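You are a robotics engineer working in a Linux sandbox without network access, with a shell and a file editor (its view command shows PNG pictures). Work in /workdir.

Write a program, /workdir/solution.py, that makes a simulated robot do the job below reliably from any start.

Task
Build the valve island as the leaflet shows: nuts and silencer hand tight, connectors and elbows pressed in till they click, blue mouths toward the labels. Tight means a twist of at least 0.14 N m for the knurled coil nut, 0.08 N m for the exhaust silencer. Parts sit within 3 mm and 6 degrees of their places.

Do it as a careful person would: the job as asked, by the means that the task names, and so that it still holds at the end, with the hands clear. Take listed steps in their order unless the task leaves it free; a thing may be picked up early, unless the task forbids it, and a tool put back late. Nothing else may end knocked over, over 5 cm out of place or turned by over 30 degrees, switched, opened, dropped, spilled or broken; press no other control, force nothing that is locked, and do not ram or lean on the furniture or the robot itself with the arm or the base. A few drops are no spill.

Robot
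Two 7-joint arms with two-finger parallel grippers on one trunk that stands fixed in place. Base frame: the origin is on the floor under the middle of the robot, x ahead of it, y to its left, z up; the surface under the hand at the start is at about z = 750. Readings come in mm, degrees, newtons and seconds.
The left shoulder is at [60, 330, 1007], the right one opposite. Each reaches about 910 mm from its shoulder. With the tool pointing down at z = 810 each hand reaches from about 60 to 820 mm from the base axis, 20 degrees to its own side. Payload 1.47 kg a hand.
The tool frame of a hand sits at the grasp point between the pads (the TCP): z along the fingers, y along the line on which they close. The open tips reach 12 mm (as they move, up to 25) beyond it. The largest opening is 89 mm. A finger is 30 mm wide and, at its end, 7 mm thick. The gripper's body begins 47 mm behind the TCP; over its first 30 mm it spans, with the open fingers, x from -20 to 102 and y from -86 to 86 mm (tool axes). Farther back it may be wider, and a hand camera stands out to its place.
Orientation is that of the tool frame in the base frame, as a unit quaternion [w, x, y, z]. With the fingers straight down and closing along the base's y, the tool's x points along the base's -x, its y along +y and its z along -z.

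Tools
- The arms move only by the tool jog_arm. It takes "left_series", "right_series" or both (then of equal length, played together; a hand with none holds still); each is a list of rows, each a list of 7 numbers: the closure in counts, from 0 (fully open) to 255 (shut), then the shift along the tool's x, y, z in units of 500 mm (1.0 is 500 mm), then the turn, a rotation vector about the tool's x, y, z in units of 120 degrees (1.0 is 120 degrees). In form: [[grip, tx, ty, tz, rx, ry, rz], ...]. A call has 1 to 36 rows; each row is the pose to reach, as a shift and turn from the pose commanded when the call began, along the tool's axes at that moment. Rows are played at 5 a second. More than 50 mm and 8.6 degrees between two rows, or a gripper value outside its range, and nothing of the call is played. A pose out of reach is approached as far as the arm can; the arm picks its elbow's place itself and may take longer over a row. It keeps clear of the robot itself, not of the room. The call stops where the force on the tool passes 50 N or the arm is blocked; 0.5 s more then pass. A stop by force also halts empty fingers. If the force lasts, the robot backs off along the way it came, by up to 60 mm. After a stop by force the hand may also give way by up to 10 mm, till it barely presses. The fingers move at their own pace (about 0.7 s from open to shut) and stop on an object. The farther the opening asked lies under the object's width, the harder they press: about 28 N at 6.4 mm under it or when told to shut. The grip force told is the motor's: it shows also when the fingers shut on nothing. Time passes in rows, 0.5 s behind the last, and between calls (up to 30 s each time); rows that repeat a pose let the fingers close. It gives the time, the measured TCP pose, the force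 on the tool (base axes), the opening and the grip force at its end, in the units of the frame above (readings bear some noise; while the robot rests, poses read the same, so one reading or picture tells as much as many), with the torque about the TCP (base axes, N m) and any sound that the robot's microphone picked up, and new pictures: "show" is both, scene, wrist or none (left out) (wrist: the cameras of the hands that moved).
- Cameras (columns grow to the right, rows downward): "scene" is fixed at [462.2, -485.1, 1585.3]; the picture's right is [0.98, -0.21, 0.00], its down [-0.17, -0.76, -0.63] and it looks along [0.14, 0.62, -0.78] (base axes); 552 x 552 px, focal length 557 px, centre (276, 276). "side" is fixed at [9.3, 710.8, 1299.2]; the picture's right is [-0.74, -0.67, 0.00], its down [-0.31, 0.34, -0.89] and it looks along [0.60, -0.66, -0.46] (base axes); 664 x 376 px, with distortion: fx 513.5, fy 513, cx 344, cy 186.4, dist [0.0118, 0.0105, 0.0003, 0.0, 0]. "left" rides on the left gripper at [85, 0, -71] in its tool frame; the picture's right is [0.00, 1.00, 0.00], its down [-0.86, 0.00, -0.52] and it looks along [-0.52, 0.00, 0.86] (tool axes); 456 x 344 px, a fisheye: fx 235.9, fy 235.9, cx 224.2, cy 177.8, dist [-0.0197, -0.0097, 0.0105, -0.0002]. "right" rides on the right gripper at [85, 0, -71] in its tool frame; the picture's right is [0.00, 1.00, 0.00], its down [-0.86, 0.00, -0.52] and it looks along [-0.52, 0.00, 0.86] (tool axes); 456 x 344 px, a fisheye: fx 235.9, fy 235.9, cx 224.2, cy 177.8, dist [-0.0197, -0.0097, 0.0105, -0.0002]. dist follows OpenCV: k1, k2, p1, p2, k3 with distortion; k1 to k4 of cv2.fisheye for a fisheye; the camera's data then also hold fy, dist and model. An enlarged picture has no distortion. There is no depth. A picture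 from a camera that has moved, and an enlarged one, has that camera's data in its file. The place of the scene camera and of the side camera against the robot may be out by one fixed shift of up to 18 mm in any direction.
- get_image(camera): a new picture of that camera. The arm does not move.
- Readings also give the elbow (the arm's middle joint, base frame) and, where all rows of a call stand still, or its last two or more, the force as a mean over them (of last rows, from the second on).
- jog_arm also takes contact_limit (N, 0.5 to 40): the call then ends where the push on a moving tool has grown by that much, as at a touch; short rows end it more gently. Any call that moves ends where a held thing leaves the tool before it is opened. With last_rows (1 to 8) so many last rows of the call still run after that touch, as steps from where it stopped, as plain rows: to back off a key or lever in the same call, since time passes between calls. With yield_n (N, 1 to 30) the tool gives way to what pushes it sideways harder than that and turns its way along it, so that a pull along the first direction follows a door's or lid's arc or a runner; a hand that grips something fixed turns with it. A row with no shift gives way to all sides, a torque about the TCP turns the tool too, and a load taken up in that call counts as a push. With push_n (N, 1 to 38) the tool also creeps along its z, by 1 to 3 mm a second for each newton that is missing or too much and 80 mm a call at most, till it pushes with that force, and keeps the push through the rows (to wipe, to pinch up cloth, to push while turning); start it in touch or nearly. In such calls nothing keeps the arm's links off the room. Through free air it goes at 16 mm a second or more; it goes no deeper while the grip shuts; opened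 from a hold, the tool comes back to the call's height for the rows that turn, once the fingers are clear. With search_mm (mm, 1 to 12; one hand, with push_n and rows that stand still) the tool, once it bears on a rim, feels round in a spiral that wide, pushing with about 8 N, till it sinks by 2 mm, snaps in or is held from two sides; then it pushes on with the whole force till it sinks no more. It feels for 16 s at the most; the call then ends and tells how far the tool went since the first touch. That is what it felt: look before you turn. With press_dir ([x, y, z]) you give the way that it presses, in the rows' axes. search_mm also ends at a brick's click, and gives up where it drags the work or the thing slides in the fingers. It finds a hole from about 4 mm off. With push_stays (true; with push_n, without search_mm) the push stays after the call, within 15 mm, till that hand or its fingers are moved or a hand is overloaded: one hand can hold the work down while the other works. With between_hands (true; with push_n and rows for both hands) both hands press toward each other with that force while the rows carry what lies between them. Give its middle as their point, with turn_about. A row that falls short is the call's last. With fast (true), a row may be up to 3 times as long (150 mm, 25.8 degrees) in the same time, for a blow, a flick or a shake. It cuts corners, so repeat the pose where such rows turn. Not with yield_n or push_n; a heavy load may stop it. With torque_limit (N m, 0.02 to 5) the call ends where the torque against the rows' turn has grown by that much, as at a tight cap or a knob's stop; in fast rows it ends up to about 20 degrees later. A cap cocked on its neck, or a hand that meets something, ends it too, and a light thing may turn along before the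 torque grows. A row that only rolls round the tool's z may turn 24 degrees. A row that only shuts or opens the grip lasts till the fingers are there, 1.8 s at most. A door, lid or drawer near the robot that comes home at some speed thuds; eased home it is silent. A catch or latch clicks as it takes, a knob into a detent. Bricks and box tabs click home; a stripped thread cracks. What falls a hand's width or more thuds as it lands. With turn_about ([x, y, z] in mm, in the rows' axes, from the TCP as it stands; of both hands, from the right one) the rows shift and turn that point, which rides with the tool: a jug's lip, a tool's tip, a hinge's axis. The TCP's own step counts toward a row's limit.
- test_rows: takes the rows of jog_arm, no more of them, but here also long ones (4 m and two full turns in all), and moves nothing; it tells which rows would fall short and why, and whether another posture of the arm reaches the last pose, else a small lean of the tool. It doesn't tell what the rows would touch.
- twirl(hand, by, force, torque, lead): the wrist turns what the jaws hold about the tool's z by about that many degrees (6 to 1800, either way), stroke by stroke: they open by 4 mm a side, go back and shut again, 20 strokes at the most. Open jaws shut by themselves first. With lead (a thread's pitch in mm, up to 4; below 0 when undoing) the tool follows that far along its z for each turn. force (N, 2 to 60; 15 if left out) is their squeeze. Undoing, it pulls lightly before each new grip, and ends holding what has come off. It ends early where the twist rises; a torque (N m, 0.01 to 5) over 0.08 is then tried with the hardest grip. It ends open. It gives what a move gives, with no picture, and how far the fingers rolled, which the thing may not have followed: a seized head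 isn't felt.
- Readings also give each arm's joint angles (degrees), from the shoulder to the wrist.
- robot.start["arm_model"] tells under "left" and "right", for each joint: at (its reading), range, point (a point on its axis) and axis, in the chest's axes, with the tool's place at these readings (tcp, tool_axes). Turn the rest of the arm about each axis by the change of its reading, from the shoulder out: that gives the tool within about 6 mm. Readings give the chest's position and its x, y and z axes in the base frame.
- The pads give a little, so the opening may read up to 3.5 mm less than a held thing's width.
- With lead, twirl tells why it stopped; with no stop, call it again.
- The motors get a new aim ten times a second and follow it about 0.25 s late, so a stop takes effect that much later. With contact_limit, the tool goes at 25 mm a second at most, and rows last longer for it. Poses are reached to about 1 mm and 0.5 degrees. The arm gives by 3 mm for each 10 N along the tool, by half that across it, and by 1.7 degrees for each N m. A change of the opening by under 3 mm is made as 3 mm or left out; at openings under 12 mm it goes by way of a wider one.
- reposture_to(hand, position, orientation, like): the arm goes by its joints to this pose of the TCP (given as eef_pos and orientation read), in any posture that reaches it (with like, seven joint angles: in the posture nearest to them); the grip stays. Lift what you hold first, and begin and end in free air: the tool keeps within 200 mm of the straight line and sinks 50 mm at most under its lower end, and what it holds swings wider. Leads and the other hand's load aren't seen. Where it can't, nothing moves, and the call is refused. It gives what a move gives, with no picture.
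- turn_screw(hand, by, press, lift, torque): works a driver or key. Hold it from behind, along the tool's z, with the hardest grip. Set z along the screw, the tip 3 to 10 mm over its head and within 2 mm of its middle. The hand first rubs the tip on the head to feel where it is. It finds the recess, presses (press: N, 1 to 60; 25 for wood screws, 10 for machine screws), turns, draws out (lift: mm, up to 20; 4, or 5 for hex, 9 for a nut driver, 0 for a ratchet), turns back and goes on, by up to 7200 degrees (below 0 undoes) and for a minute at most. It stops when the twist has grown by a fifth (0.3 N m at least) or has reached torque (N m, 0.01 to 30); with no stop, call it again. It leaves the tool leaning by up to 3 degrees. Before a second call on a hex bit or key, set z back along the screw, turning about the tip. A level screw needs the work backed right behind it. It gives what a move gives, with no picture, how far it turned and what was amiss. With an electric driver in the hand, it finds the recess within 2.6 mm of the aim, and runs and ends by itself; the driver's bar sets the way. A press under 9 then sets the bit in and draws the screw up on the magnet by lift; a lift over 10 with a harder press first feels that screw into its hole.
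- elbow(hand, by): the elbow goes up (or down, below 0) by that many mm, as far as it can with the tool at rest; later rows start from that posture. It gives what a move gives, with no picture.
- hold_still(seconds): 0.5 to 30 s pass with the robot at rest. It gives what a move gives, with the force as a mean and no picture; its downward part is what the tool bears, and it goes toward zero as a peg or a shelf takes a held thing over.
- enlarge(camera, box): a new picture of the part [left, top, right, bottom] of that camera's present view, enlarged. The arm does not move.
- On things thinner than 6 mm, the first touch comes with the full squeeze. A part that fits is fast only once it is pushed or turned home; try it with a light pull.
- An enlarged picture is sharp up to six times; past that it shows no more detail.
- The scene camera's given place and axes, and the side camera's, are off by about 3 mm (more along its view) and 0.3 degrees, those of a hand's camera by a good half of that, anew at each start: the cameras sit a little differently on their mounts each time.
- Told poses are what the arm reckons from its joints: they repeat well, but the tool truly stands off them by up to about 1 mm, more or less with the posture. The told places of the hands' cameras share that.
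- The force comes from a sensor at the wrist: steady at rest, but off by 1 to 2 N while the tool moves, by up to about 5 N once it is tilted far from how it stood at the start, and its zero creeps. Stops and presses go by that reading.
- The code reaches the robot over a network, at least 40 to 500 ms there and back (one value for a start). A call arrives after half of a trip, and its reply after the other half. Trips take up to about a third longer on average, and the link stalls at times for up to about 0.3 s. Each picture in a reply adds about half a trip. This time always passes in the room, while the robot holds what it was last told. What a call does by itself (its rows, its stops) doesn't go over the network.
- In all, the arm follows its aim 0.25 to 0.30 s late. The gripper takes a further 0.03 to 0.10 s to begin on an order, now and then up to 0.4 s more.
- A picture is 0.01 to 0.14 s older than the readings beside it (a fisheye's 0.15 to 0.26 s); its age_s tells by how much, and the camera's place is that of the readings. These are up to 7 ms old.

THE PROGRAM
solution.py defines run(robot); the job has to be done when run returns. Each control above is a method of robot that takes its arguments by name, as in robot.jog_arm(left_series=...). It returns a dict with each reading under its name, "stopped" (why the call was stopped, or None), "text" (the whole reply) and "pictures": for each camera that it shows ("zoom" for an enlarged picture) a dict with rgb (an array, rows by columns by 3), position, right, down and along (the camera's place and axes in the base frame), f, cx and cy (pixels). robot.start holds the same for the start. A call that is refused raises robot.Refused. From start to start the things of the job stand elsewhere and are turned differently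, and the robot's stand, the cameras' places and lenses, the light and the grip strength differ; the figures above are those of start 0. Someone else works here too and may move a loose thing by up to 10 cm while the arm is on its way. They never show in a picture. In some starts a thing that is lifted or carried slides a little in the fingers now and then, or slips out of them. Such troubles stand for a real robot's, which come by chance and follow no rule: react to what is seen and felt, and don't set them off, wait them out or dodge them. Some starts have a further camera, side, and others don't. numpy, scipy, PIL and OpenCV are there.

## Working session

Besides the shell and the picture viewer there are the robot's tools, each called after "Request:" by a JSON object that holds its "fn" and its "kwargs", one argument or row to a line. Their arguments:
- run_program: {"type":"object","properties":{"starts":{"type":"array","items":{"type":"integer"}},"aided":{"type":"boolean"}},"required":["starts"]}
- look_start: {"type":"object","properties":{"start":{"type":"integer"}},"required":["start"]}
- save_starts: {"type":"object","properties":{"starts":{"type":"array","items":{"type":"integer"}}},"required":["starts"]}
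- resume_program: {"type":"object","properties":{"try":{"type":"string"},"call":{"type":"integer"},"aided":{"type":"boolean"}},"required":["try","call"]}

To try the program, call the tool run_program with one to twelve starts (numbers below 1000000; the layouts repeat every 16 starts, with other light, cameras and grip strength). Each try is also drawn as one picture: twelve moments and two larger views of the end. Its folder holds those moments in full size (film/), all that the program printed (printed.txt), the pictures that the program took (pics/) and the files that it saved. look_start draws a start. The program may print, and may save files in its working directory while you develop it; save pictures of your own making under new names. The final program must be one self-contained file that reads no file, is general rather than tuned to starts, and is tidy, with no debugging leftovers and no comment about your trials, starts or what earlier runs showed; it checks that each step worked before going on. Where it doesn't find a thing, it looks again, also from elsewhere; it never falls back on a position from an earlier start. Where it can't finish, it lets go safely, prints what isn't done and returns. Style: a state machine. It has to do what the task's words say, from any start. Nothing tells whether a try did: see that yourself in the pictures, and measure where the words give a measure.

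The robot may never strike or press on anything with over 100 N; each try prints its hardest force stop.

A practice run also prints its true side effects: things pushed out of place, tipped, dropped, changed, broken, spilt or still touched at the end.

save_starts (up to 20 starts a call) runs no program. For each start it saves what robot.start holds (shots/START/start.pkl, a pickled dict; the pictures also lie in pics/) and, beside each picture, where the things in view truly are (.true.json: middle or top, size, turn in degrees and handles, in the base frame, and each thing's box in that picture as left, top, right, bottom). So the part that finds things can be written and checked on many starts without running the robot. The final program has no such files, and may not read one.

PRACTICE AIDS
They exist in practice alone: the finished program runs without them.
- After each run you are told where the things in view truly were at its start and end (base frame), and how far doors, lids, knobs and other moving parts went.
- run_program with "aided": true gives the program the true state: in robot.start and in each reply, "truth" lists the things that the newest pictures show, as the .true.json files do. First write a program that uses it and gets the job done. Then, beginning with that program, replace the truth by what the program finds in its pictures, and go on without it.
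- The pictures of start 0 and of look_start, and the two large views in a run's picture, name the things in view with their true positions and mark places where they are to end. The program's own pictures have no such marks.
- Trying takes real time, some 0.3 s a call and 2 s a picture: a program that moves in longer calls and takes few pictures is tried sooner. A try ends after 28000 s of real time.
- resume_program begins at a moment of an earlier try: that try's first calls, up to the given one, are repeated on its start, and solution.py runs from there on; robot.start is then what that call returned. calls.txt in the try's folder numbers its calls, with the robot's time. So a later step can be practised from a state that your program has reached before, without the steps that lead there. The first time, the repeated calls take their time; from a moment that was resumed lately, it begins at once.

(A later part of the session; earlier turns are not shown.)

```bash
cd /workdir && cat > dev/brief.sh <<'E'
# brief.sh log : one line per interesting event
grep -E "^(grasp|back_off|SETBACK|search|recover|put_down|push_home|END)|height|measure_hold|sits_well|WOULD|TRUTH|heard|REFUSED|out of reach" $1 | sed -E 's/ +/ /g; s/\[ /[/g; s/TRUTH/T/; s/ cpu[0-9]+//; s/fit measure_hold/hold/; s/fit sits_well/sits/; s/support //; s/ J\[[^]]*\]//'
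E
sh dev/brief.sh runs/029_start6/log.txt | sed -n '/silencer/,$p' | cut -c1-165 | grep -v "^ T.*goal \[.*\] [-0-9.]*XX" | awk 'NR<=14 || /elbow/{f=1} f||NR<=14' | head -150 | sed -n '1,24p;/grasp.*elbow/,$p' | uniq | head -84
```

```text
grasp t620 left silencer [755.7 149.3 758.1] up[1. 0. 0.] -> hole [679.2 -159.8 764.7] pen0 
 hold #361 0.65 moved [0.6 -0.4 -0. ] [-0. 0. 0.]
 height 0.3
grasp t648 right silencer [679.1 -161.9 784.2] up[0. 0. 1.] -> seat [555.6 -20.3 774.2] pen0 
 hold #378 0.65 moved [1. -1. 0.] [0. -0. 0.]
 height 3.6
 sits #416 0.81 moved [-0.1 0.1 1.3] [0.1 -0. -0. ]
grasp t734 left connector [407.4 81.8 761. ] up[1. 0. 0.] -> table [480. 280. 750.] pen0 T [405.0, 82.0, 761.0] yaw 114.0 tilt 90 z [750.0, 772.0] vs [407.4 81.8 761
 hold #428 0.44 moved [0. -0.2 0. ] [-0. 0. 0.]
 T [479.0, 280.0, 786.0] yaw 60.0 tilt 0 z [772.0, 800.0] vs [479.8 279.6 783.9] goal [480. 280. 750.] 60.0
 height -0.5
grasp t761 left connector [480.9 281.4 763.5] up[0. 0. 1.] -> seat [592.8 159.6 794.2] pen0 T [479.0, 281.0, 763.0] yaw 60.0 tilt 0 z [750.0, 777.0] vs [480.9 281.4 
 hold #444 0.41 moved [1. -0.4 0. ] [-0. -0. 0.]
 T [592.0, 161.0, 837.0] yaw 90.0 tilt 0 z [823.0, 850.0] vs [593.6 160.5 836.8] goal [593.5 160.7 794.1] -92.6
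 height 5.6
 #448 jog l t782 [597.3 160. 824.5] F[0.4, 0.6, 1.3] M0.0 w22.0/27.8 {'contact_limit': 28.0} stopped in row 21 (left hand): CONTACT now lies on the row's line, as he
 height -0.3
 sits #452 0.83 moved [0.2 -0.3 -0.2] [0.1 0.1 -2.3]
 T [593.0, 161.0, 807.0] yaw 88.0 tilt 0 z [794.0, 821.0] vs [593.5 160.7 807.6]
grasp t796 right connector [735. 28.9 761. ] up[1. 0. 0.] -> table [420. 80. 750.] pen0 T [732.0, 27.0, 761.0] yaw -96.0 tilt 90 z [750.0, 772.0] vs [735. 28.9 761. 
 hold #466 0.56 moved [-0.2 -1. -0. ] [0. -0. -0.]
 T [420.0, 80.0, 785.0] yaw 120.0 tilt 0 z [772.0, 799.0] vs [420.8 80.6 783.1] goal [420. 80. 750.] 120.0
 height -0.4
grasp t824 right connector [418.9 80.8 763.5] up[0. 0. 1.] -> seat [593.4 116.3 793.7] pen0 T [419.0, 80.0, 763.0] yaw 120.0 tilt 0 z [750.0, 777.0] vs [418.9 80.8 7
grasp t1010 right elbow [609.6 -149.4 757. ] up[1. 0. 0.] -> hole [680.3 -118.7 764.9] pen0 T [607.0, -147.0, 757.0] yaw -162.0 tilt 90 z [750.0, 764.0] vs [609.6 -1
 hold #604 0.80 moved [-2.2 -0.6 0. ] [0. 0. 0.1]
 T [681.0, -111.0, 809.0] yaw 165.0 tilt 1 z [788.0, 829.0] vs [680.8 -109.8 810.4] goal [680. -117.6 764.8] 165.0
 height 6.4
back_off t1029 
 hold #609 0.82 moved [-0.9 -0.3 -0. ] [0. -0. -0.2]
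 T [683.0, -111.0, 811.0] yaw 165.0 tilt 1 z [791.0, 831.0] vs [682.4 -109.9 811.7] goal [680.1 -117.8 764.7] 165.0
 height 5.8
back_off t1034 
 hold #613 0.83 moved [0.7 0.2 0. ] [-0. -0. 0.1]
 T [683.0, -111.0, 811.0] yaw 165.0 tilt 1 z [791.0, 832.0] vs [682.2 -110.7 812.4] goal [680. -117.9 764.6] 165.0
 height 7.5
back_off t1040 
 hold #618 0.81 moved [-0.3 -0.1 0. ] [-0. -0. -0.2]
 T [684.0, -111.0, 811.0] yaw 165.0 tilt 2 z [791.0, 831.0] vs [683.7 -110.8 811.7] goal [679.8 -117.2 764.7] 165.0
 height -0.1
grasp t1056 right elbow [681.2 -111.9 776. ] up[0. 0. 1.] -> seat [529.8 161.9 768.6] pen0 T [682.0, -111.0, 776.0] yaw 165.0 tilt 0 z [756.0, 796.0] vs [681.2 -111.
 hold #636 0.95 moved [-0.3 -1.7 0. ] [-0. 0. 0.3]
 T [521.0, 162.0, 825.0] yaw -90.0 tilt 1 z [804.0, 845.0] vs [522.4 159.5 824.7] goal [531.1 159.5 769.1] -90.0
 height 1.4
 #639 jog r t1081 [528.6 162. 814.7] F[-9.8, -12.1, 27.5] M-0.06 w14.0/28.1 {'contact_limit': 28.0} heard: snap
 height -1.4
 sits #643 0.89 moved [-0.8 0. 2.8] [-0.1 -0.6 -0.1]
 WOULD FAIL INSPECTION
 T [523.0, 162.0, 789.0] yaw -90.0 tilt 0 z [769.0, 809.0] vs [523.5 159.5 789.1]
grasp t1090 right elbow [496.1 -179.1 757. ] up[1. 0. 0.] -> hole [679.8 -117.2 764.7] pen60 T [495.0, -176.0, 757.0] yaw -135.0 tilt 90 z [750.0, 764.0] vs [496.1 -
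 hold #656 0.71 moved [0.3 -1.8 -0. ] [0. -0. -0.]
 T [684.0, -112.0, 808.0] yaw 137.0 tilt 1 z [788.0, 828.0] vs [683.3 -112.8 811.3] goal [678.4 -118.8 766. ] 135.2
 height 0.1
grasp t1114 right elbow [684.3 -112.4 776. ] up[0. 0. 1.] -> seat [531.2 115.2 769.4] pen0 T [685.0, -112.0, 776.0] yaw 141.0 tilt 0 z [756.0, 796.0] vs [684.3 -112.
 hold #672 0.94 moved [-1.1 -1.7 -0. ] [-0. 0. 0.1]
 T [523.0, 115.0, 825.0] yaw -90.0 tilt 1 z [805.0, 845.0] vs [524.2 113.2 825. ] goal [531.3 114.9 768.9] -90.3
 height 1.0
 #676 jog r t1140 [529.1 116.7 814. ] F[-8.5, -9.9, 28.2] M-0.04 w14.0/28.1 {'contact_limit': 28.0} heard: snap
 height -1.8
 sits #680 0.88 moved [-1. -0.1 3.2] [-0.1 -0.7 0.3]
 WOULD FAIL INSPECTION
 T [523.0, 117.0, 789.0] yaw -90.0 tilt 0 z [769.0, 809.0] vs [523.7 114.9 788.9]
grasp t1150 right elbow [436.7 -249.7 757. ] up[1. 0. 0.] -> hole [678.3 -76.8 766. ] pen0 T [438.0, -249.0, 757.0] yaw -2.0 tilt 90 z [750.0, 764.0] vs [436.7 -249.
 hold #693 0.74 moved [-2.2 -1. 0. ] [-0. 0. -1.3]
 T [670.0, -79.0, 813.0] yaw -73.0 tilt 0 z [793.0, 833.0] vs [670.2 -80.3 810.8] goal [679.7 -78.2 764.1] -75.0
 height -0.3
grasp t1187 right elbow [673.3 -78.8 776. ] up[0. 0. 1.] -> seat [531.1 70.2 769.2] pen0 T [672.0, -77.0, 776.0] yaw -84.0 tilt 0 z [756.0, 796.0] vs [673.3 -78.8 77
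 hold #716 0.94 moved [-0.5 -1.5 0. ] [0. -0. 0.]
 T [523.0, 70.0, 825.0] yaw -90.0 tilt 1 z [805.0, 846.0] vs [524.1 68.3 824.9] goal [531.1 70.3 769.1] -90.2
 height 14.3
 height 13.6
back_off t1211 
 hold #722 0.53 moved [-2.5 -0.3 0. ] [0. 0. 0.]
 T [525.0, 74.0, 828.0] yaw -89.0 tilt 6 z [807.0, 850.0] vs [530.5 72.3 825.9] goal [531.3 69.8 768.9] -90.2
 height 14.8
 height 12.9
back_off t1225 
 hold #729 0.49 moved [-2.4 0. -0. ] [-0. -0. 0.2]
 T [522.0, 72.0, 830.0] yaw -90.0 tilt 14 z [807.0, 852.0] vs [531.2 70.7 824.3] goal [531.2 70.1 769.1] -90.3
 height 9.6
 height 7.8
back_off t1239 
 hold #736 0.25 moved [-0.3 0. 0. ] [-0. 0. -0.1]
 T [518.0, 73.0, 833.0] yaw -90.0 tilt 20 z [809.0, 856.0] vs [528.7 71.7 825.4] goal [531.2 70.1 768.7] -90.3
```

View /workdir/runs/029_start6/film.png

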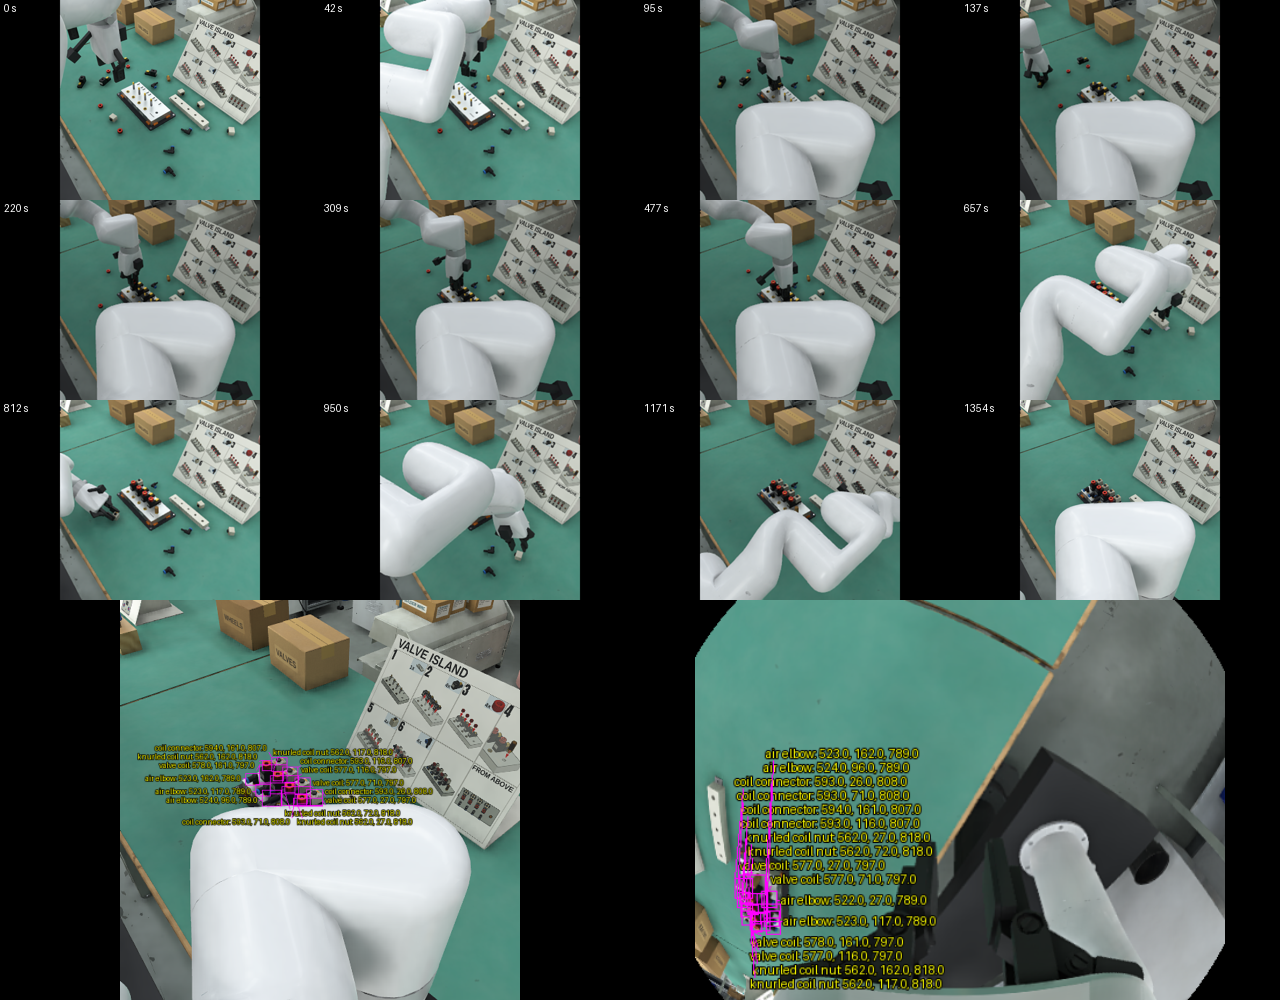

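```bash
cd /workdir; ls; wc -l src/*.py dev/*; cat src/a_geo.py src/b_shapes.py
```

```text
dev
mont.py
pics
runs
shots
solution.py
src
start0
tmp
truthlib.py
   102 src/a_geo.py
   208 src/b_shapes.py
   192 src/c_vision.py
   231 src/d_world.py
   125 src/e_arm.py
   288 src/f_plan.py
   375 src/g_job.py
    92 dev/a_geo_old.py
    16 dev/an.py
    70 dev/base0.py
    92 dev/base1.py
     2 dev/brief.sh
    28 dev/d1.py
    15 dev/e1.py
    22 dev/e10.py
     6 dev/e11.py
    18 dev/e12.py
    19 dev/e2.py
    24 dev/e3.py
    41 dev/e4.py
    16 dev/e5.py
     8 dev/e6.py
    29 dev/e7.py
    22 dev/e8.py
    21 dev/e9.py
    17 dev/k1.py
    17 dev/m1.py
    26 dev/m2.py
    12 dev/m3.py
    18 dev/m4.py
    14 dev/m5.py
    91 dev/met.py
     1 dev/mk.sh
    43 dev/replay.py
    73 dev/spy.py
    20 dev/t1.py
    24 dev/t2.py
    14 dev/t3.py
    36 dev/t4.py
    13 dev/t5.py
    15 dev/t6.py
    14 dev/t7.py
     5 dev/t8.py
     6 dev/vis0.py
  2521 total
"""Builds the valve island: coils, nuts, silencer, connectors and elbows, in the leaflet's order.

Lengths are in mm, angles in degrees, forces in N. A pose is a 4 x 4 matrix.
"""
from dataclasses import dataclass, replace
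from functools import lru_cache
from itertools import compress, product

import cv2
import numpy as np
from scipy.spatial import ConvexHull
from scipy.spatial.transform import Rotation

# ------------------------------------------------------------------------------------------ frames

X, Y, Z = np.eye(3)
TABLE = 750.0


def shift(x=0.0, y=0.0, z=0.0):
    frame = np.eye(4)
    frame[:3, 3] = x, y, z
    return frame


def turn(vector):
    frame = np.eye(4)
    frame[:3, :3] = cv2.Rodrigues(np.radians(np.asarray(vector, float)))[0]
    return frame


def frame_of(x, y, z, origin=(0, 0, 0)):
    frame = shift(*origin)
    frame[:3, :3] = Rotation.from_matrix(np.c_[x, y, z]).as_matrix()
    return frame


def turn_vector(frame):
    return Rotation.from_matrix(frame[..., :3, :3]).as_rotvec(degrees=True)


def yaw_of(frame):
    return np.degrees(np.arctan2(frame[1, 0] - frame[0, 1], frame[0, 0] + frame[1, 1]))


def carry(frame, points):
    """Points given in the frame, in the frame's parent; a stack of frames gives a stack of results."""
    origin = frame[:3, 3] if frame.ndim == 2 else frame[..., None, :3, 3]
    return np.asarray(points, float) @ np.swapaxes(frame[..., :3, :3], -1, -2) + origin


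def norm(vectors):
    return np.linalg.norm(vectors, axis=-1)


inv = np.linalg.inv
DOWN = turn(180 * Y)


class Kinematics:
    """Forward and inverse kinematics of one arm, for many postures at once."""

    def __init__(self, start, hand):
        model = start["arm_model"][hand]
        chest = frame_of(*start["chest axes"], start["chest position"])
        self.at = np.array(model["at"])
        self.low, self.high = np.array(model["range"]).T
        self.points = carry(chest, model["point"])
        self.axes = np.array(model["axis"]) @ chest[:3, :3].T
        self.axes /= norm(self.axes)[:, None]
        self.tool = chest @ frame_of(*model["tool_axes"], model["tcp"])
        self.twist = np.zeros((7, 4, 4))
        self.twist[:, :3, :3] = np.cross(self.axes[:, None], -np.eye(3))
        self.twist[:, :3, 3] = np.cross(self.points, self.axes)

    def forward(self, joints):
        """The tool's poses, and the points and axes of the seven joints."""
        angle = np.radians(np.atleast_2d(joints) - self.at)[..., None, None]
        links = np.eye(4) + np.sin(angle) * self.twist + (1 - np.cos(angle)) * (self.twist @ self.twist)
        for k in range(1, 7):
            links[:, k] = links[:, k - 1] @ links[:, k]
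        axes = (links[..., :3, :3] @ self.axes[..., None])[..., 0]
        points = (links[..., :3, :3] @ self.points[..., None])[..., 0] + links[..., :3, 3]
        return links[:, 6] @ self.tool, points, axes

    def inverse(self, poses, seeds, upright, steps=16):
        """Postures for the tool's poses, on request with an upright elbow, and whether each gets there."""
        joints = np.array(seeds, float)
        for step in range(steps + 1):
            tool, points, axes = self.forward(joints)
            error = np.c_[(poses[:, :3, 3] - tool[:, :3, 3]) / 300, np.radians(turn_vector(poses @ inv(tool)))]
            if step == steps:
                return joints, norm(error) < 2e-3
            columns = np.concatenate([np.cross(axes, tool[:, None, :3, 3] - points) / 300, axes], 2)
            rows = np.swapaxes(columns, 1, 2)
            wish = np.zeros_like(joints)
            if upright and step < steps - 5:
                wish[:, 2] = -0.3 * np.radians(joints[:, 2])
            rest = error[..., None] - rows @ wish[..., None]
            move = wish + (columns @ np.linalg.solve(rows @ columns + 1e-3 * np.eye(6), rest))[..., 0]
            joints += np.degrees(move * np.minimum(1, 0.6 / (abs(move).max(1, keepdims=True) + 1e-9)))
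            joints[:, ::2] = (joints[:, ::2] + 180) % 360 - 180


# ------------------------------------------------------------------------------------------ shapes

GREEN, BLACK, WHITE, RED, BLUE, YELLOW, BROWN, ANY = range(8)


@dataclass(eq=False)
class Solid:
    """A convex piece of a thing. A mark has no body: it is a line drawn on a piece of the same colour."""
    colour: int
    points: np.ndarray
    planes: np.ndarray
    mark: bool = False

    def __post_init__(self):
        self.middle = (self.points.min(0) + self.points.max(0)) / 2
        self.radius = 0 if self.mark else norm(self.points - self.middle).max()


def solid_round(colour, points, mark=False):
    planes = np.zeros((0, 4)) if mark else np.unique(ConvexHull(points).equations.round(5), axis=0)
    return Solid(colour, np.unique(points, axis=0), planes, mark)


def block(colour, x, y, z, bevel=0.0, mark=False):
    corners = np.array(list(product(x, y, z)), float)
    inward = np.sign(corners.mean(0) - corners) * bevel
    return solid_round(colour, np.concatenate([corners + inward * (1 - axis) for axis in (X, Y, Z)]), mark)


def rod(colour, profile, at=(0, 0, 0), axis=2, sides=20, mark=False):
    """A round or many-sided piece from (radius, height) pairs."""
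    angle = np.arange(sides) * 2 * np.pi / sides
    rings = [np.c_[radius * np.cos(angle), radius * np.sin(angle), np.full(sides, height)] for radius, height in profile]
    return solid_round(colour, np.roll(np.concatenate(rings), axis + 1, 1) + at, mark)


def circle(colour, radius, at):
    return rod(colour, [(radius, 0)], at, mark=True)


def placed(solids, pose):
    back = inv(pose)
    return [Solid(solid.colour, carry(pose, solid.points), solid.planes @ back, solid.mark) for solid in solids]


def cast(solids, origins, directions):
    """The colour that each ray meets first (the table's where it meets nothing), and how far along the ray."""
    origins = np.broadcast_to(origins, directions.shape)
    directions = directions / norm(directions)[:, None]
    colour, far = np.full(len(directions), GREEN), np.full(len(directions), np.inf)
    square, ahead = (origins ** 2).sum(1), (origins * directions).sum(1)
    for solid in solids:
        if solid.mark:
            continue
        middle, normals = solid.middle, solid.planes[:, :3].T
        miss = square - origins @ (2 * middle) + middle @ middle - (directions @ middle - ahead) ** 2
        rays = np.flatnonzero(miss < solid.radius ** 2)
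        if len(rays):
            rate = (directions[rays] @ normals).astype(np.float32) + 1e-12
            cross = -(origins[rays] @ normals + solid.planes[:, 3]).astype(np.float32) / rate
            enter, leave = np.where(rate < 0, cross, 0).max(1), np.where(rate > 0, cross, np.inf).min(1)
            hit = (enter < leave) & (enter < far[rays])
            colour[rays[hit]], far[rays[hit]] = solid.colour, enter[hit]
    return colour, far


# The manifold's origin is at the foot of its first stem; x runs toward the exhaust, y away from the labels.
PLATE_TOP = TABLE + 32
STATIONS = (0, 45, 90, 135)
EXHAUST = (181, -6)
MANIFOLD = [block(WHITE, (-30, 206), (-52, 48), (-26, 0), 0.5), circle(WHITE, 5.8, (*EXHAUST, 0)),
            block(WHITE, (-29.9, 205.9), (-51.9, 47.9), (0, 0), mark=True)]
MANIFOLD += [solid for x in STATIONS for solid in (rod(WHITE, [(4.3, 0), (4.3, 30)], (x, 0, 0)),
                                                   rod(YELLOW, [(4, 30), (4, 37.2), (3.2, 38)], (x, 0, 0)),
                                                   rod(YELLOW, [(7.5, 0), (7.5, 2.7), (7.2, 3)], (x, -32, 0)),
                                                   rod(ANY, [(4.2, 2.9), (4.2, 3.1)], (x, -32, 0)))]
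FIXTURE = [block(BLACK, (-47, 223), (-69, 65), (-32, -26), 1)]
FIXTURE += [block(BROWN, x, y, (-26, -14)) for x, y in product([(-20, 0), (176, 196)], [(-60, -53), (49, 56)])]
FIXTURE += [block(BROWN, x, y, (-26, -14)) for x, y in product([(-38, -31), (207, 214)], [(-42, -22), (18, 38)])]

# The holder strip's origin is at the mouth of its first small hole.
STRIP_TOP = TABLE + 22
SMALL_HOLES, LARGE_HOLE = (0, 42, 84, 126), 167.5
STRIP = [block(WHITE, (-21, 189), (-17, 17), (-22, 0), 1), block(ANY, (-37, 205), (-11, 11), (-22, -17)),
         block(WHITE, (-20.8, 188.8), (-16.8, 16.8), (0, 0), mark=True), circle(WHITE, 5.2, (LARGE_HOLE, 0, 0))]
STRIP += [circle(WHITE, 4.3, (x, 0, 0)) for x in SMALL_HOLES]


def leaflet_solid(width):
    """The leaflet is a tent; its origin is at the middle of its front foot line."""
    section = ((0, 0), (150, 255), (230, 0))
    return solid_round(ANY, np.array([(x, y, z) for x, z in section for y in (-width / 2, width / 2)]))


@dataclass(eq=False)
class Kind:
    """A kind of loose part, in its own frame: z points up and y away from the labels where it is fitted."""
    name: str
    solids: list
    rests: list           # the sides that may be up when it lies loose, the usual one first
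    period: float         # it looks the same after this turn about z; 0 for a round part
    pinches: list         # across x, y and z: the middle between the pads and the width there
    hold: tuple           # for fitting it: the finger tips' y and z, and the side of y that the camera sees it best from
    seats: list           # where it belongs on the manifold
    entry: float          # how far over its seat it meets the manifold
    leans: tuple = (0,)   # how far the hand may lean toward the labels as it fits it
    holes: tuple = ()     # the holes of the strip that keep it upright
    depth: float = 0.0    # how deep it stands in them
    sink: float = 0.0     # how far its foot is under the surface when a slanted grip lets go of it
    turns: float = 0.0    # the turns of its thread
    twist: float = 0.0    # the twist (N m) that it has to bear
    clicks: bool = False

    def __post_init__(self):
        self.points = np.concatenate([solid.points for solid in self.solids if not solid.mark])
        self.middle = (self.points.min(0) + self.points.max(0)) / 2
        self.radius = norm(self.points - self.middle).max()
        self.colours = sorted({solid.colour for solid in self.solids})

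    def resting(self, up):
        """The pose with this side up, its middle over the origin and its lowest point at height zero."""
        side = X if abs(up[0]) < 0.5 else Z
        pose = inv(frame_of(side, np.cross(up, side), up)) @ shift(*-self.middle)
        return shift(z=-carry(pose, self.points)[:, 2].min()) @ pose


COIL = Kind(
    "coil",
    [block(BLACK, (-11, 11), (-15, 15), (0, 30), 0.8), block(BLACK, (-11, 11), (14, 45), (0, 12), 0.8),
     block(YELLOW, (-4.5, 4.5), (24.5, 37.5), (12, 21), 0.4), block(WHITE, (-8.5, 8.5), (-15.05, -14.9), (9, 21)),
     circle(BLACK, 5.5, (0, 0, 30)), circle(BLACK, 5.5, (0, 0, 0)),
     block(BLACK, (-10.8, 10.8), (-14.8, 14.8), (30, 30), mark=True)],
    rests=[Z, X, -X, Y, -Z], period=360, pinches=[((0, 3, 14), 22), ((0, 15, 8), 60), ((0, 0, 15), 30)],
    hold=(0, 10, 1), seats=[(x, 0, 0) for x in STATIONS], entry=38)
NUT = Kind(
    "nut",
    [rod(RED, [(10, 0), (10.5, 0.5), (10.5, 12.5), (10, 13)]),
     *(circle(RED, radius, (0, 0, z)) for radius, z in product((5.2, 10.3), (0, 13)))],
    rests=[Z, X], period=0, pinches=[((0, 0, 6.5), 21), ((0, 0, 6.5), 21), ((0, 0, 6.5), 13)],
    hold=(0, 2, 1), seats=[(x, 0, 30) for x in STATIONS], entry=8, sink=-7, turns=6, twist=0.14)
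SILENCER = Kind(
    "silencer",
    [rod(BROWN, [(8, 12.8), (8, 37), (6.5, 39)]), rod(YELLOW, [(8.1, 7.3), (8.1, 12.8)]),
     rod(YELLOW, [(4, 0), (4.8, 0.8), (4.8, 7.3)])],
    rests=[X, -Z], period=0, pinches=[((0, 0, 24), 16), ((0, 0, 24), 16), ((0, 0, 19.5), 39)],
    hold=(0, 18, 1), seats=[(*EXHAUST, -7.3)], entry=7.3, holes=(LARGE_HOLE,), depth=7.3, sink=7.3, turns=3, twist=0.08)
CONNECTOR = Kind(
    "connector",
    [block(WHITE, (-11, 11), (-13.5, 13.5), (0, 22.5), 1.2), rod(BLACK, [(6.4, 22.5), (6.4, 27)], sides=6),
     *(block(YELLOW, (-3.5, 3.5), (y - 1.3, y + 1.3), (22.4, 22.6)) for y in (-10, 10)),
     block(WHITE, (-5, 5), (-7, 7), (0, 0), mark=True),
     block(WHITE, (-10.8, 10.8), (-13.3, 13.3), (22.5, 22.5), mark=True),
     *(block(WHITE, (x, x), (-13.3, 13.3), (0.2, 22.3), mark=True) for x in (-11, 11))],
    rests=[X, Z, Y, -Z], period=180, pinches=[((0, 0, 12), 22), ((0, 0, 12), 27), ((0, 0, 13.5), 27)],
    hold=(3, 6, 1), seats=[(x, 31, 12) for x in STATIONS], entry=9, clicks=True)
ELBOW = Kind(
    "elbow",
    [rod(BLACK, [(6.75, 16), (6.75, 37.5), (4.5, 40)]), rod(BLACK, [(3.1, 0), (3.9, 0.8), (3.9, 16)]),
     rod(BLACK, [(6.5, -18), (6.5, 0)], (0, 0, 32), axis=1),
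     rod(BLUE, [(6.2, -22), (7, -21), (7, -19), (6.2, -18)], (0, 0, 32), axis=1)],
    rests=[X, -X, Y], period=360, pinches=[((0, -4, 30), 14), ((0, -7.6, 32), 28.7), ((0, 0, 20), 40)],
    hold=(-3, 22, -1), seats=[(x, -32, -13) for x in STATIONS], entry=16, leans=(0, 9), holes=SMALL_HOLES,
    depth=16, sink=7, clicks=True)
KINDS = (COIL, NUT, SILENCER, CONNECTOR, ELBOW)


@dataclass(eq=False)
class Part:
    kind: Kind
    pose: np.ndarray

    @property
    def middle(self):
        return carry(self.pose, self.kind.middle)

    @property
    def solids(self):
        return placed(self.kind.solids, self.pose)

    @property
    def up(self):
        """The side that is nearest to being up."""
        axis = abs(self.pose[2, :3]).argmax()
        return np.eye(3)[axis] * np.sign(self.pose[2, axis])


def finger_tip(opening):
    """How far the finger tips stand out beyond the tool point."""
    return np.sqrt(55 ** 2 - (opening / 2 - 9) ** 2) - 30.04


def finger_boxes(opening):
    """Plate, rounded tip, rib, knuckle and link of both fingers, as x, y and z ranges in the tool's frame."""
    pad, tip = opening / 2, finger_tip(opening)
    boxes = [((-16, 16), (pad, pad + 7), (tip - 39, tip - 2.8)),
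             ((-13.2, 13.2), (pad, pad + 7), (tip - 2.8, tip)),
             ((-8, 8), (pad + 7, pad + 13.5), (tip - 39, tip - 8.5)),
             ((-15, 15), (pad - 1, pad + 19), (tip - 58, tip - 39)),
             ((-15, 15), (pad, 53 + 0.74 * pad), (-62, tip - 48))]
    return boxes + [(x, (-y[1], -y[0]), z) for x, y, z in boxes]


# The gripper's body, its flange, the camera with its strut, and the box on the other side.
HAND_BOXES = [((-21, 27), (-52, 52), (-160, -45)), ((-40, 40), (-58, 58), (-190, -150)),
              ((70, 106), (-13, 13), (-94, -64)), ((27, 80), (-10, 10), (-125, -85)),
              ((-53, -21), (-20, 20), (-115, -79))]
```

```bash
cd /workdir; cat src/c_vision.py
```

```text
# ------------------------------------------------------------------------------------------ vision

# For each colour: log red/green, log blue/green and log brightness against the table, then their spreads.
PALETTE = np.array([[0.0, 0.0, 0.0, 0.08, 0.07, 0.35],
                    [0.35, 0.1, -1.0, 0.18, 0.13, 0.3],
                    [0.47, 0.1, 0.5, 0.1, 0.1, 0.4],
                    [1.6, 0.1, -0.2, 0.4, 0.2, 0.4],
                    [-0.3, 0.7, -0.2, 0.3, 0.25, 0.4],
                    [0.65, -0.9, 0.0, 0.15, 0.3, 0.5],
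                    [0.95, -0.5, 0.0, 0.2, 0.25, 0.4]], np.float32)


class View:
    """An undistorted picture of a hand's camera, with the likelihood of each colour in it."""

    def __init__(self, picture, tool, opening, camera):
        self.told = frame_of(picture["right"], picture["down"], picture["along"], picture["position"])
        self.tool, self.camera = tool, camera
        self.focal, self.centre = picture["f"], np.array([picture["cx"], picture["cy"]]) - 0.5
        self.size = np.array(picture["rgb"].shape[1::-1])
        self.rgb = cv2.GaussianBlur(picture["rgb"].astype(np.float32), (0, 0), 0.8)
        self.gripper = placed([block(ANY, *box) for box in finger_boxes(opening) + HAND_BOXES[:1]], tool)
        self.colours = self.classify()

    def features(self):
        red, green, blue = np.moveaxis(np.log(self.rgb + 8), 2, 0)
        features = np.dstack([red - green, blue - green, np.log(self.rgb.mean(2) + 8)])
        table = (abs(features[..., :2] - self.camera.table[:2]) < 0.16).all(2) & (features[..., 2] > 4)
        if table.mean() > 0.15:
            self.camera.table = np.median(features[table], axis=0)
        return features - self.camera.table

    def classify(self):
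        features = self.features()
        likelihood = np.dstack([(1 + (((features - row[:3]) / row[3:]) ** 2).sum(2) / 6) ** -4.5 / row[3:].prod()
                                for row in PALETTE])
        return likelihood / likelihood.sum(2, keepdims=True)

    def frame(self, correction=None):
        correction = self.camera.correction if correction is None else correction
        return self.tool @ correction @ inv(self.tool) @ self.told

    @property
    def eye(self):
        return self.frame()[:3, 3]

    def project(self, points, correction=None):
        local = carry(inv(self.frame(correction)), points)
        return local[..., :2] / np.maximum(local[..., 2:], 1) * self.focal + self.centre

    def rays(self, pixels):
        return np.c_[(pixels - self.centre) / self.focal, np.ones(len(pixels))] @ self.frame()[:3, :3].T

    def inside(self, pixels, margin=0):
        return ((pixels >= margin) & (pixels <= self.size - 1 - margin)).all(-1)


def sample(image, pixels):
    """The image's values at a table of pixels."""
    pixels = pixels.astype(np.float32)
    return np.dstack([cv2.remap(np.ascontiguousarray(image[..., k:k + 4]), pixels[..., 0], pixels[..., 1],
                                cv2.INTER_LINEAR, borderMode=cv2.BORDER_REPLICATE)
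                      for k in range(0, image.shape[2], 4)])


def gains(seen, expected):
    """For each colour, how much better than the expected one it explains what is seen."""
    seen = np.concatenate([seen, np.zeros_like(seen[..., :1])], -1)
    explained = np.take_along_axis(seen, expected[..., None], -1)
    gain = seen + 0.25 * (1 - seen[..., [GREEN]]) * (expected == GREEN)[..., None] - explained - 0.1
    gain[expected == ANY] = gain[..., ANY] = gain[..., GREEN] = 0
    return gain.astype(np.float32)


def grid(centre, half, step):
    steps = np.arange(-int(half / step), int(half / step) + 1) * step
    return np.stack(np.meshgrid(steps, steps, [0], indexing="ij"), -1)[:, :, 0] + centre


def best_match(solids, poses, eye, gain, points, half):
    """Slides each pose's look over a level grid of gains; gives the best pose, its gain and its area."""
    step, centre = points[1, 0, 0] - points[0, 0, 0], points[len(points) // 2, points.shape[1] // 2]
    window = grid(centre, half, step)
    back = inv(np.array(poses))
    eyes = carry(back, [eye])
    directions = carry(back, window.reshape(-1, 3)) - eyes
    looks = cast(solids, np.broadcast_to(eyes, directions.shape).reshape(-1, 3), directions.reshape(-1, 3))[0]
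    colours = sorted({solid.colour for solid in solids} - {ANY})
    best = None
    for pose, look in zip(poses, looks.reshape(len(poses), *window.shape[:2])):
        score = sum(cv2.matchTemplate(np.ascontiguousarray(gain[..., colour]), (look == colour).astype(np.float32),
                                      cv2.TM_CCORR) for colour in colours) * step ** 2
        if best is None or score.max() > best[1]:
            move = (np.array(np.unravel_index(score.argmax(), score.shape)) - np.array(score.shape) // 2) * step
            best = shift(*move) @ pose, score.max(), np.isin(look, colours).sum() * step ** 2
    return best


def outline(view, solids, others, spacing=4):
    """Points on the solids' visible outlines, their outward normals in the picture, and the colours on both sides."""
    pieces = []
    for solid in solids:
        pixels = view.project(solid.points)
        hull = cv2.convexHull(pixels.astype(np.float32), returnPoints=False)[:, 0]
        hull = np.r_[hull, hull[0]]
        sides = np.diff(pixels[hull], axis=0)
        ends = np.r_[0, np.cumsum(norm(sides))]
        stops = np.arange(spacing / 2, min(ends[-1], 8000), spacing)
        sides = sides[np.searchsorted(ends, stops) - 1]
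        pieces.append((np.stack([np.interp(stops, ends, values) for values in solid.points[hull].T], 1),
                       sides[:, ::-1] * (1, -1) / norm(sides)[:, None],
                       np.full(len(stops), solid.colour), np.full(len(stops), solid.mark)))
    points, normals, inner, mark = map(np.concatenate, zip(*pieces))
    pixels, scene = view.project(points), solids + others + view.gripper
    within, (outer, far), beyond = (cast(scene, view.eye, view.rays(pixels + normals * step)) for step in (-2, 1.5, 5))
    keep = ((far > norm(points - view.eye) - 2) & (within[0] == inner) & ((outer == inner) == mark) & (beyond[0] == outer)
            & (inner != ANY) & (outer != ANY) & view.inside(pixels, 5))
    return points[keep], normals[keep], inner[keep], outer[keep]


def find_edges(view, pixels, normals, inner, outer, reach):
    """How far along each normal the picture has the edge, and how clear it is (0 to 1)."""
    offsets = np.arange(-reach - 3, reach + 3.1, 0.5)
    lines = pixels[:, None] + normals[:, None] * offsets[:, None]
    along = normals[:, None, ::-1] * (1, -1)
    profile = sum(sample(view.rgb, lines + along * aside) for aside in (-1.5, 0, 1.5)) / 3
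    slope = norm(profile[:, 2:] - profile[:, :-2])[:, 5:-5]
    rows, offsets = np.arange(len(pixels)), offsets[6:-6]
    colours = sample(view.colours, lines)
    inside, outside = colours[rows, :, inner], colours[rows, :, outer]
    change = np.maximum(inside[:, :-12] - inside[:, 12:], outside[:, 12:] - outside[:, :-12])
    agrees = np.where((inner == outer)[:, None], np.maximum(inside[:, :-12], inside[:, 12:]), change).clip(0.15, 1)
    peak = np.pad((slope[:, 1:-1] >= slope[:, :-2]) & (slope[:, 1:-1] >= slope[:, 2:]), ((0, 0), (1, 1)))
    clarity = peak * agrees * slope ** 2 / (slope ** 2 + 16)
    best = (clarity * slope ** 0.25 * np.exp(-0.5 * (offsets / reach) ** 2))[:, 1:-1].argmax(1) + 1
    before, at, after = slope[rows, best - 1], slope[rows, best], slope[rows, best + 1]
    fine = np.clip(0.5 * (before - after) / np.minimum(before - 2 * at + after, -1e-6), -1, 1)
    return offsets[best] + 0.5 * fine, clarity[rows, best]


def nudge(values):
    return shift(*values[:3]) @ turn(values[3:])


def fit(solids, pose, views, others, spread, about=None, reaches=(4, 2.5, 1.5, 1), camera_spread=(0,) * 6):
    """Moves the pose until the solids' outlines lie on the pictures' edges.

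    The spreads tell how far it may be off along and around the axes of the frame `about`; with a camera
    spread the camera's correction is fitted too. Gives the pose and the share of outline that found its edge.
    """
    about = shift(*pose[:3, 3]) if about is None else about
    spread = np.r_[spread, camera_spread]
    free = np.flatnonzero(spread)
    values, correction = np.zeros(12), views[0].camera.correction

    def moved(values):
        return about @ nudge(values[:6]) @ inv(about) @ pose

    def misses(values, marks):
        corrected = correction @ nudge(values[6:]) if any(camera_spread) else None
        return np.concatenate([((view.project(carry(moved(values), points), corrected) - edges) * normals).sum(1) * scale
                               for view, points, edges, normals, scale in marks])

    for reach in reaches:
        marks, clarity = [], []
        for view in views:
            points, normals, inner, outer = outline(view, placed(solids, moved(values)), others)
            if len(points) > 5:
                pixels = view.project(points)
                scale = carry(inv(view.frame()), points)[:, 2] / view.focal
                offsets, clear = find_edges(view, pixels, normals, inner, outer, max(3, round(reach / scale.mean())))
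                marks.append((view, carry(inv(moved(values)), points), pixels + normals * offsets[:, None], normals, scale))
                clarity.append(clear)
        if not marks:
            return moved(values), 0.0
        clarity = np.concatenate(clarity)
        tolerance = max(0.25, reach / 4)
        miss = misses(values, marks)
        slopes = np.stack([(misses(values + 0.01 * np.eye(12)[k], marks) - miss) / 0.01 for k in free], 1)
        change = np.zeros(len(free))
        for _ in range(8):
            weight = clarity / (tolerance ** 2 + (miss + slopes @ change) ** 2) * min(1, 60 * len(marks) / len(miss))
            stiffness = 1 / (spread[free] ** 2 + 0.25 * (values[free] + change) ** 2)
            change = -np.linalg.solve((slopes.T * weight) @ slopes + np.diag(stiffness),
                                      (slopes.T * weight) @ miss + stiffness * values[free])
        values[free] += change
        if any(camera_spread):
            views[0].camera.correction = correction @ nudge(values[6:])
    pixel = np.concatenate([mark[4] for mark in marks])
    return moved(values), float(np.mean(clarity * (abs(miss + slopes @ change) < np.maximum(0.6, 1.2 * pixel))))
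```

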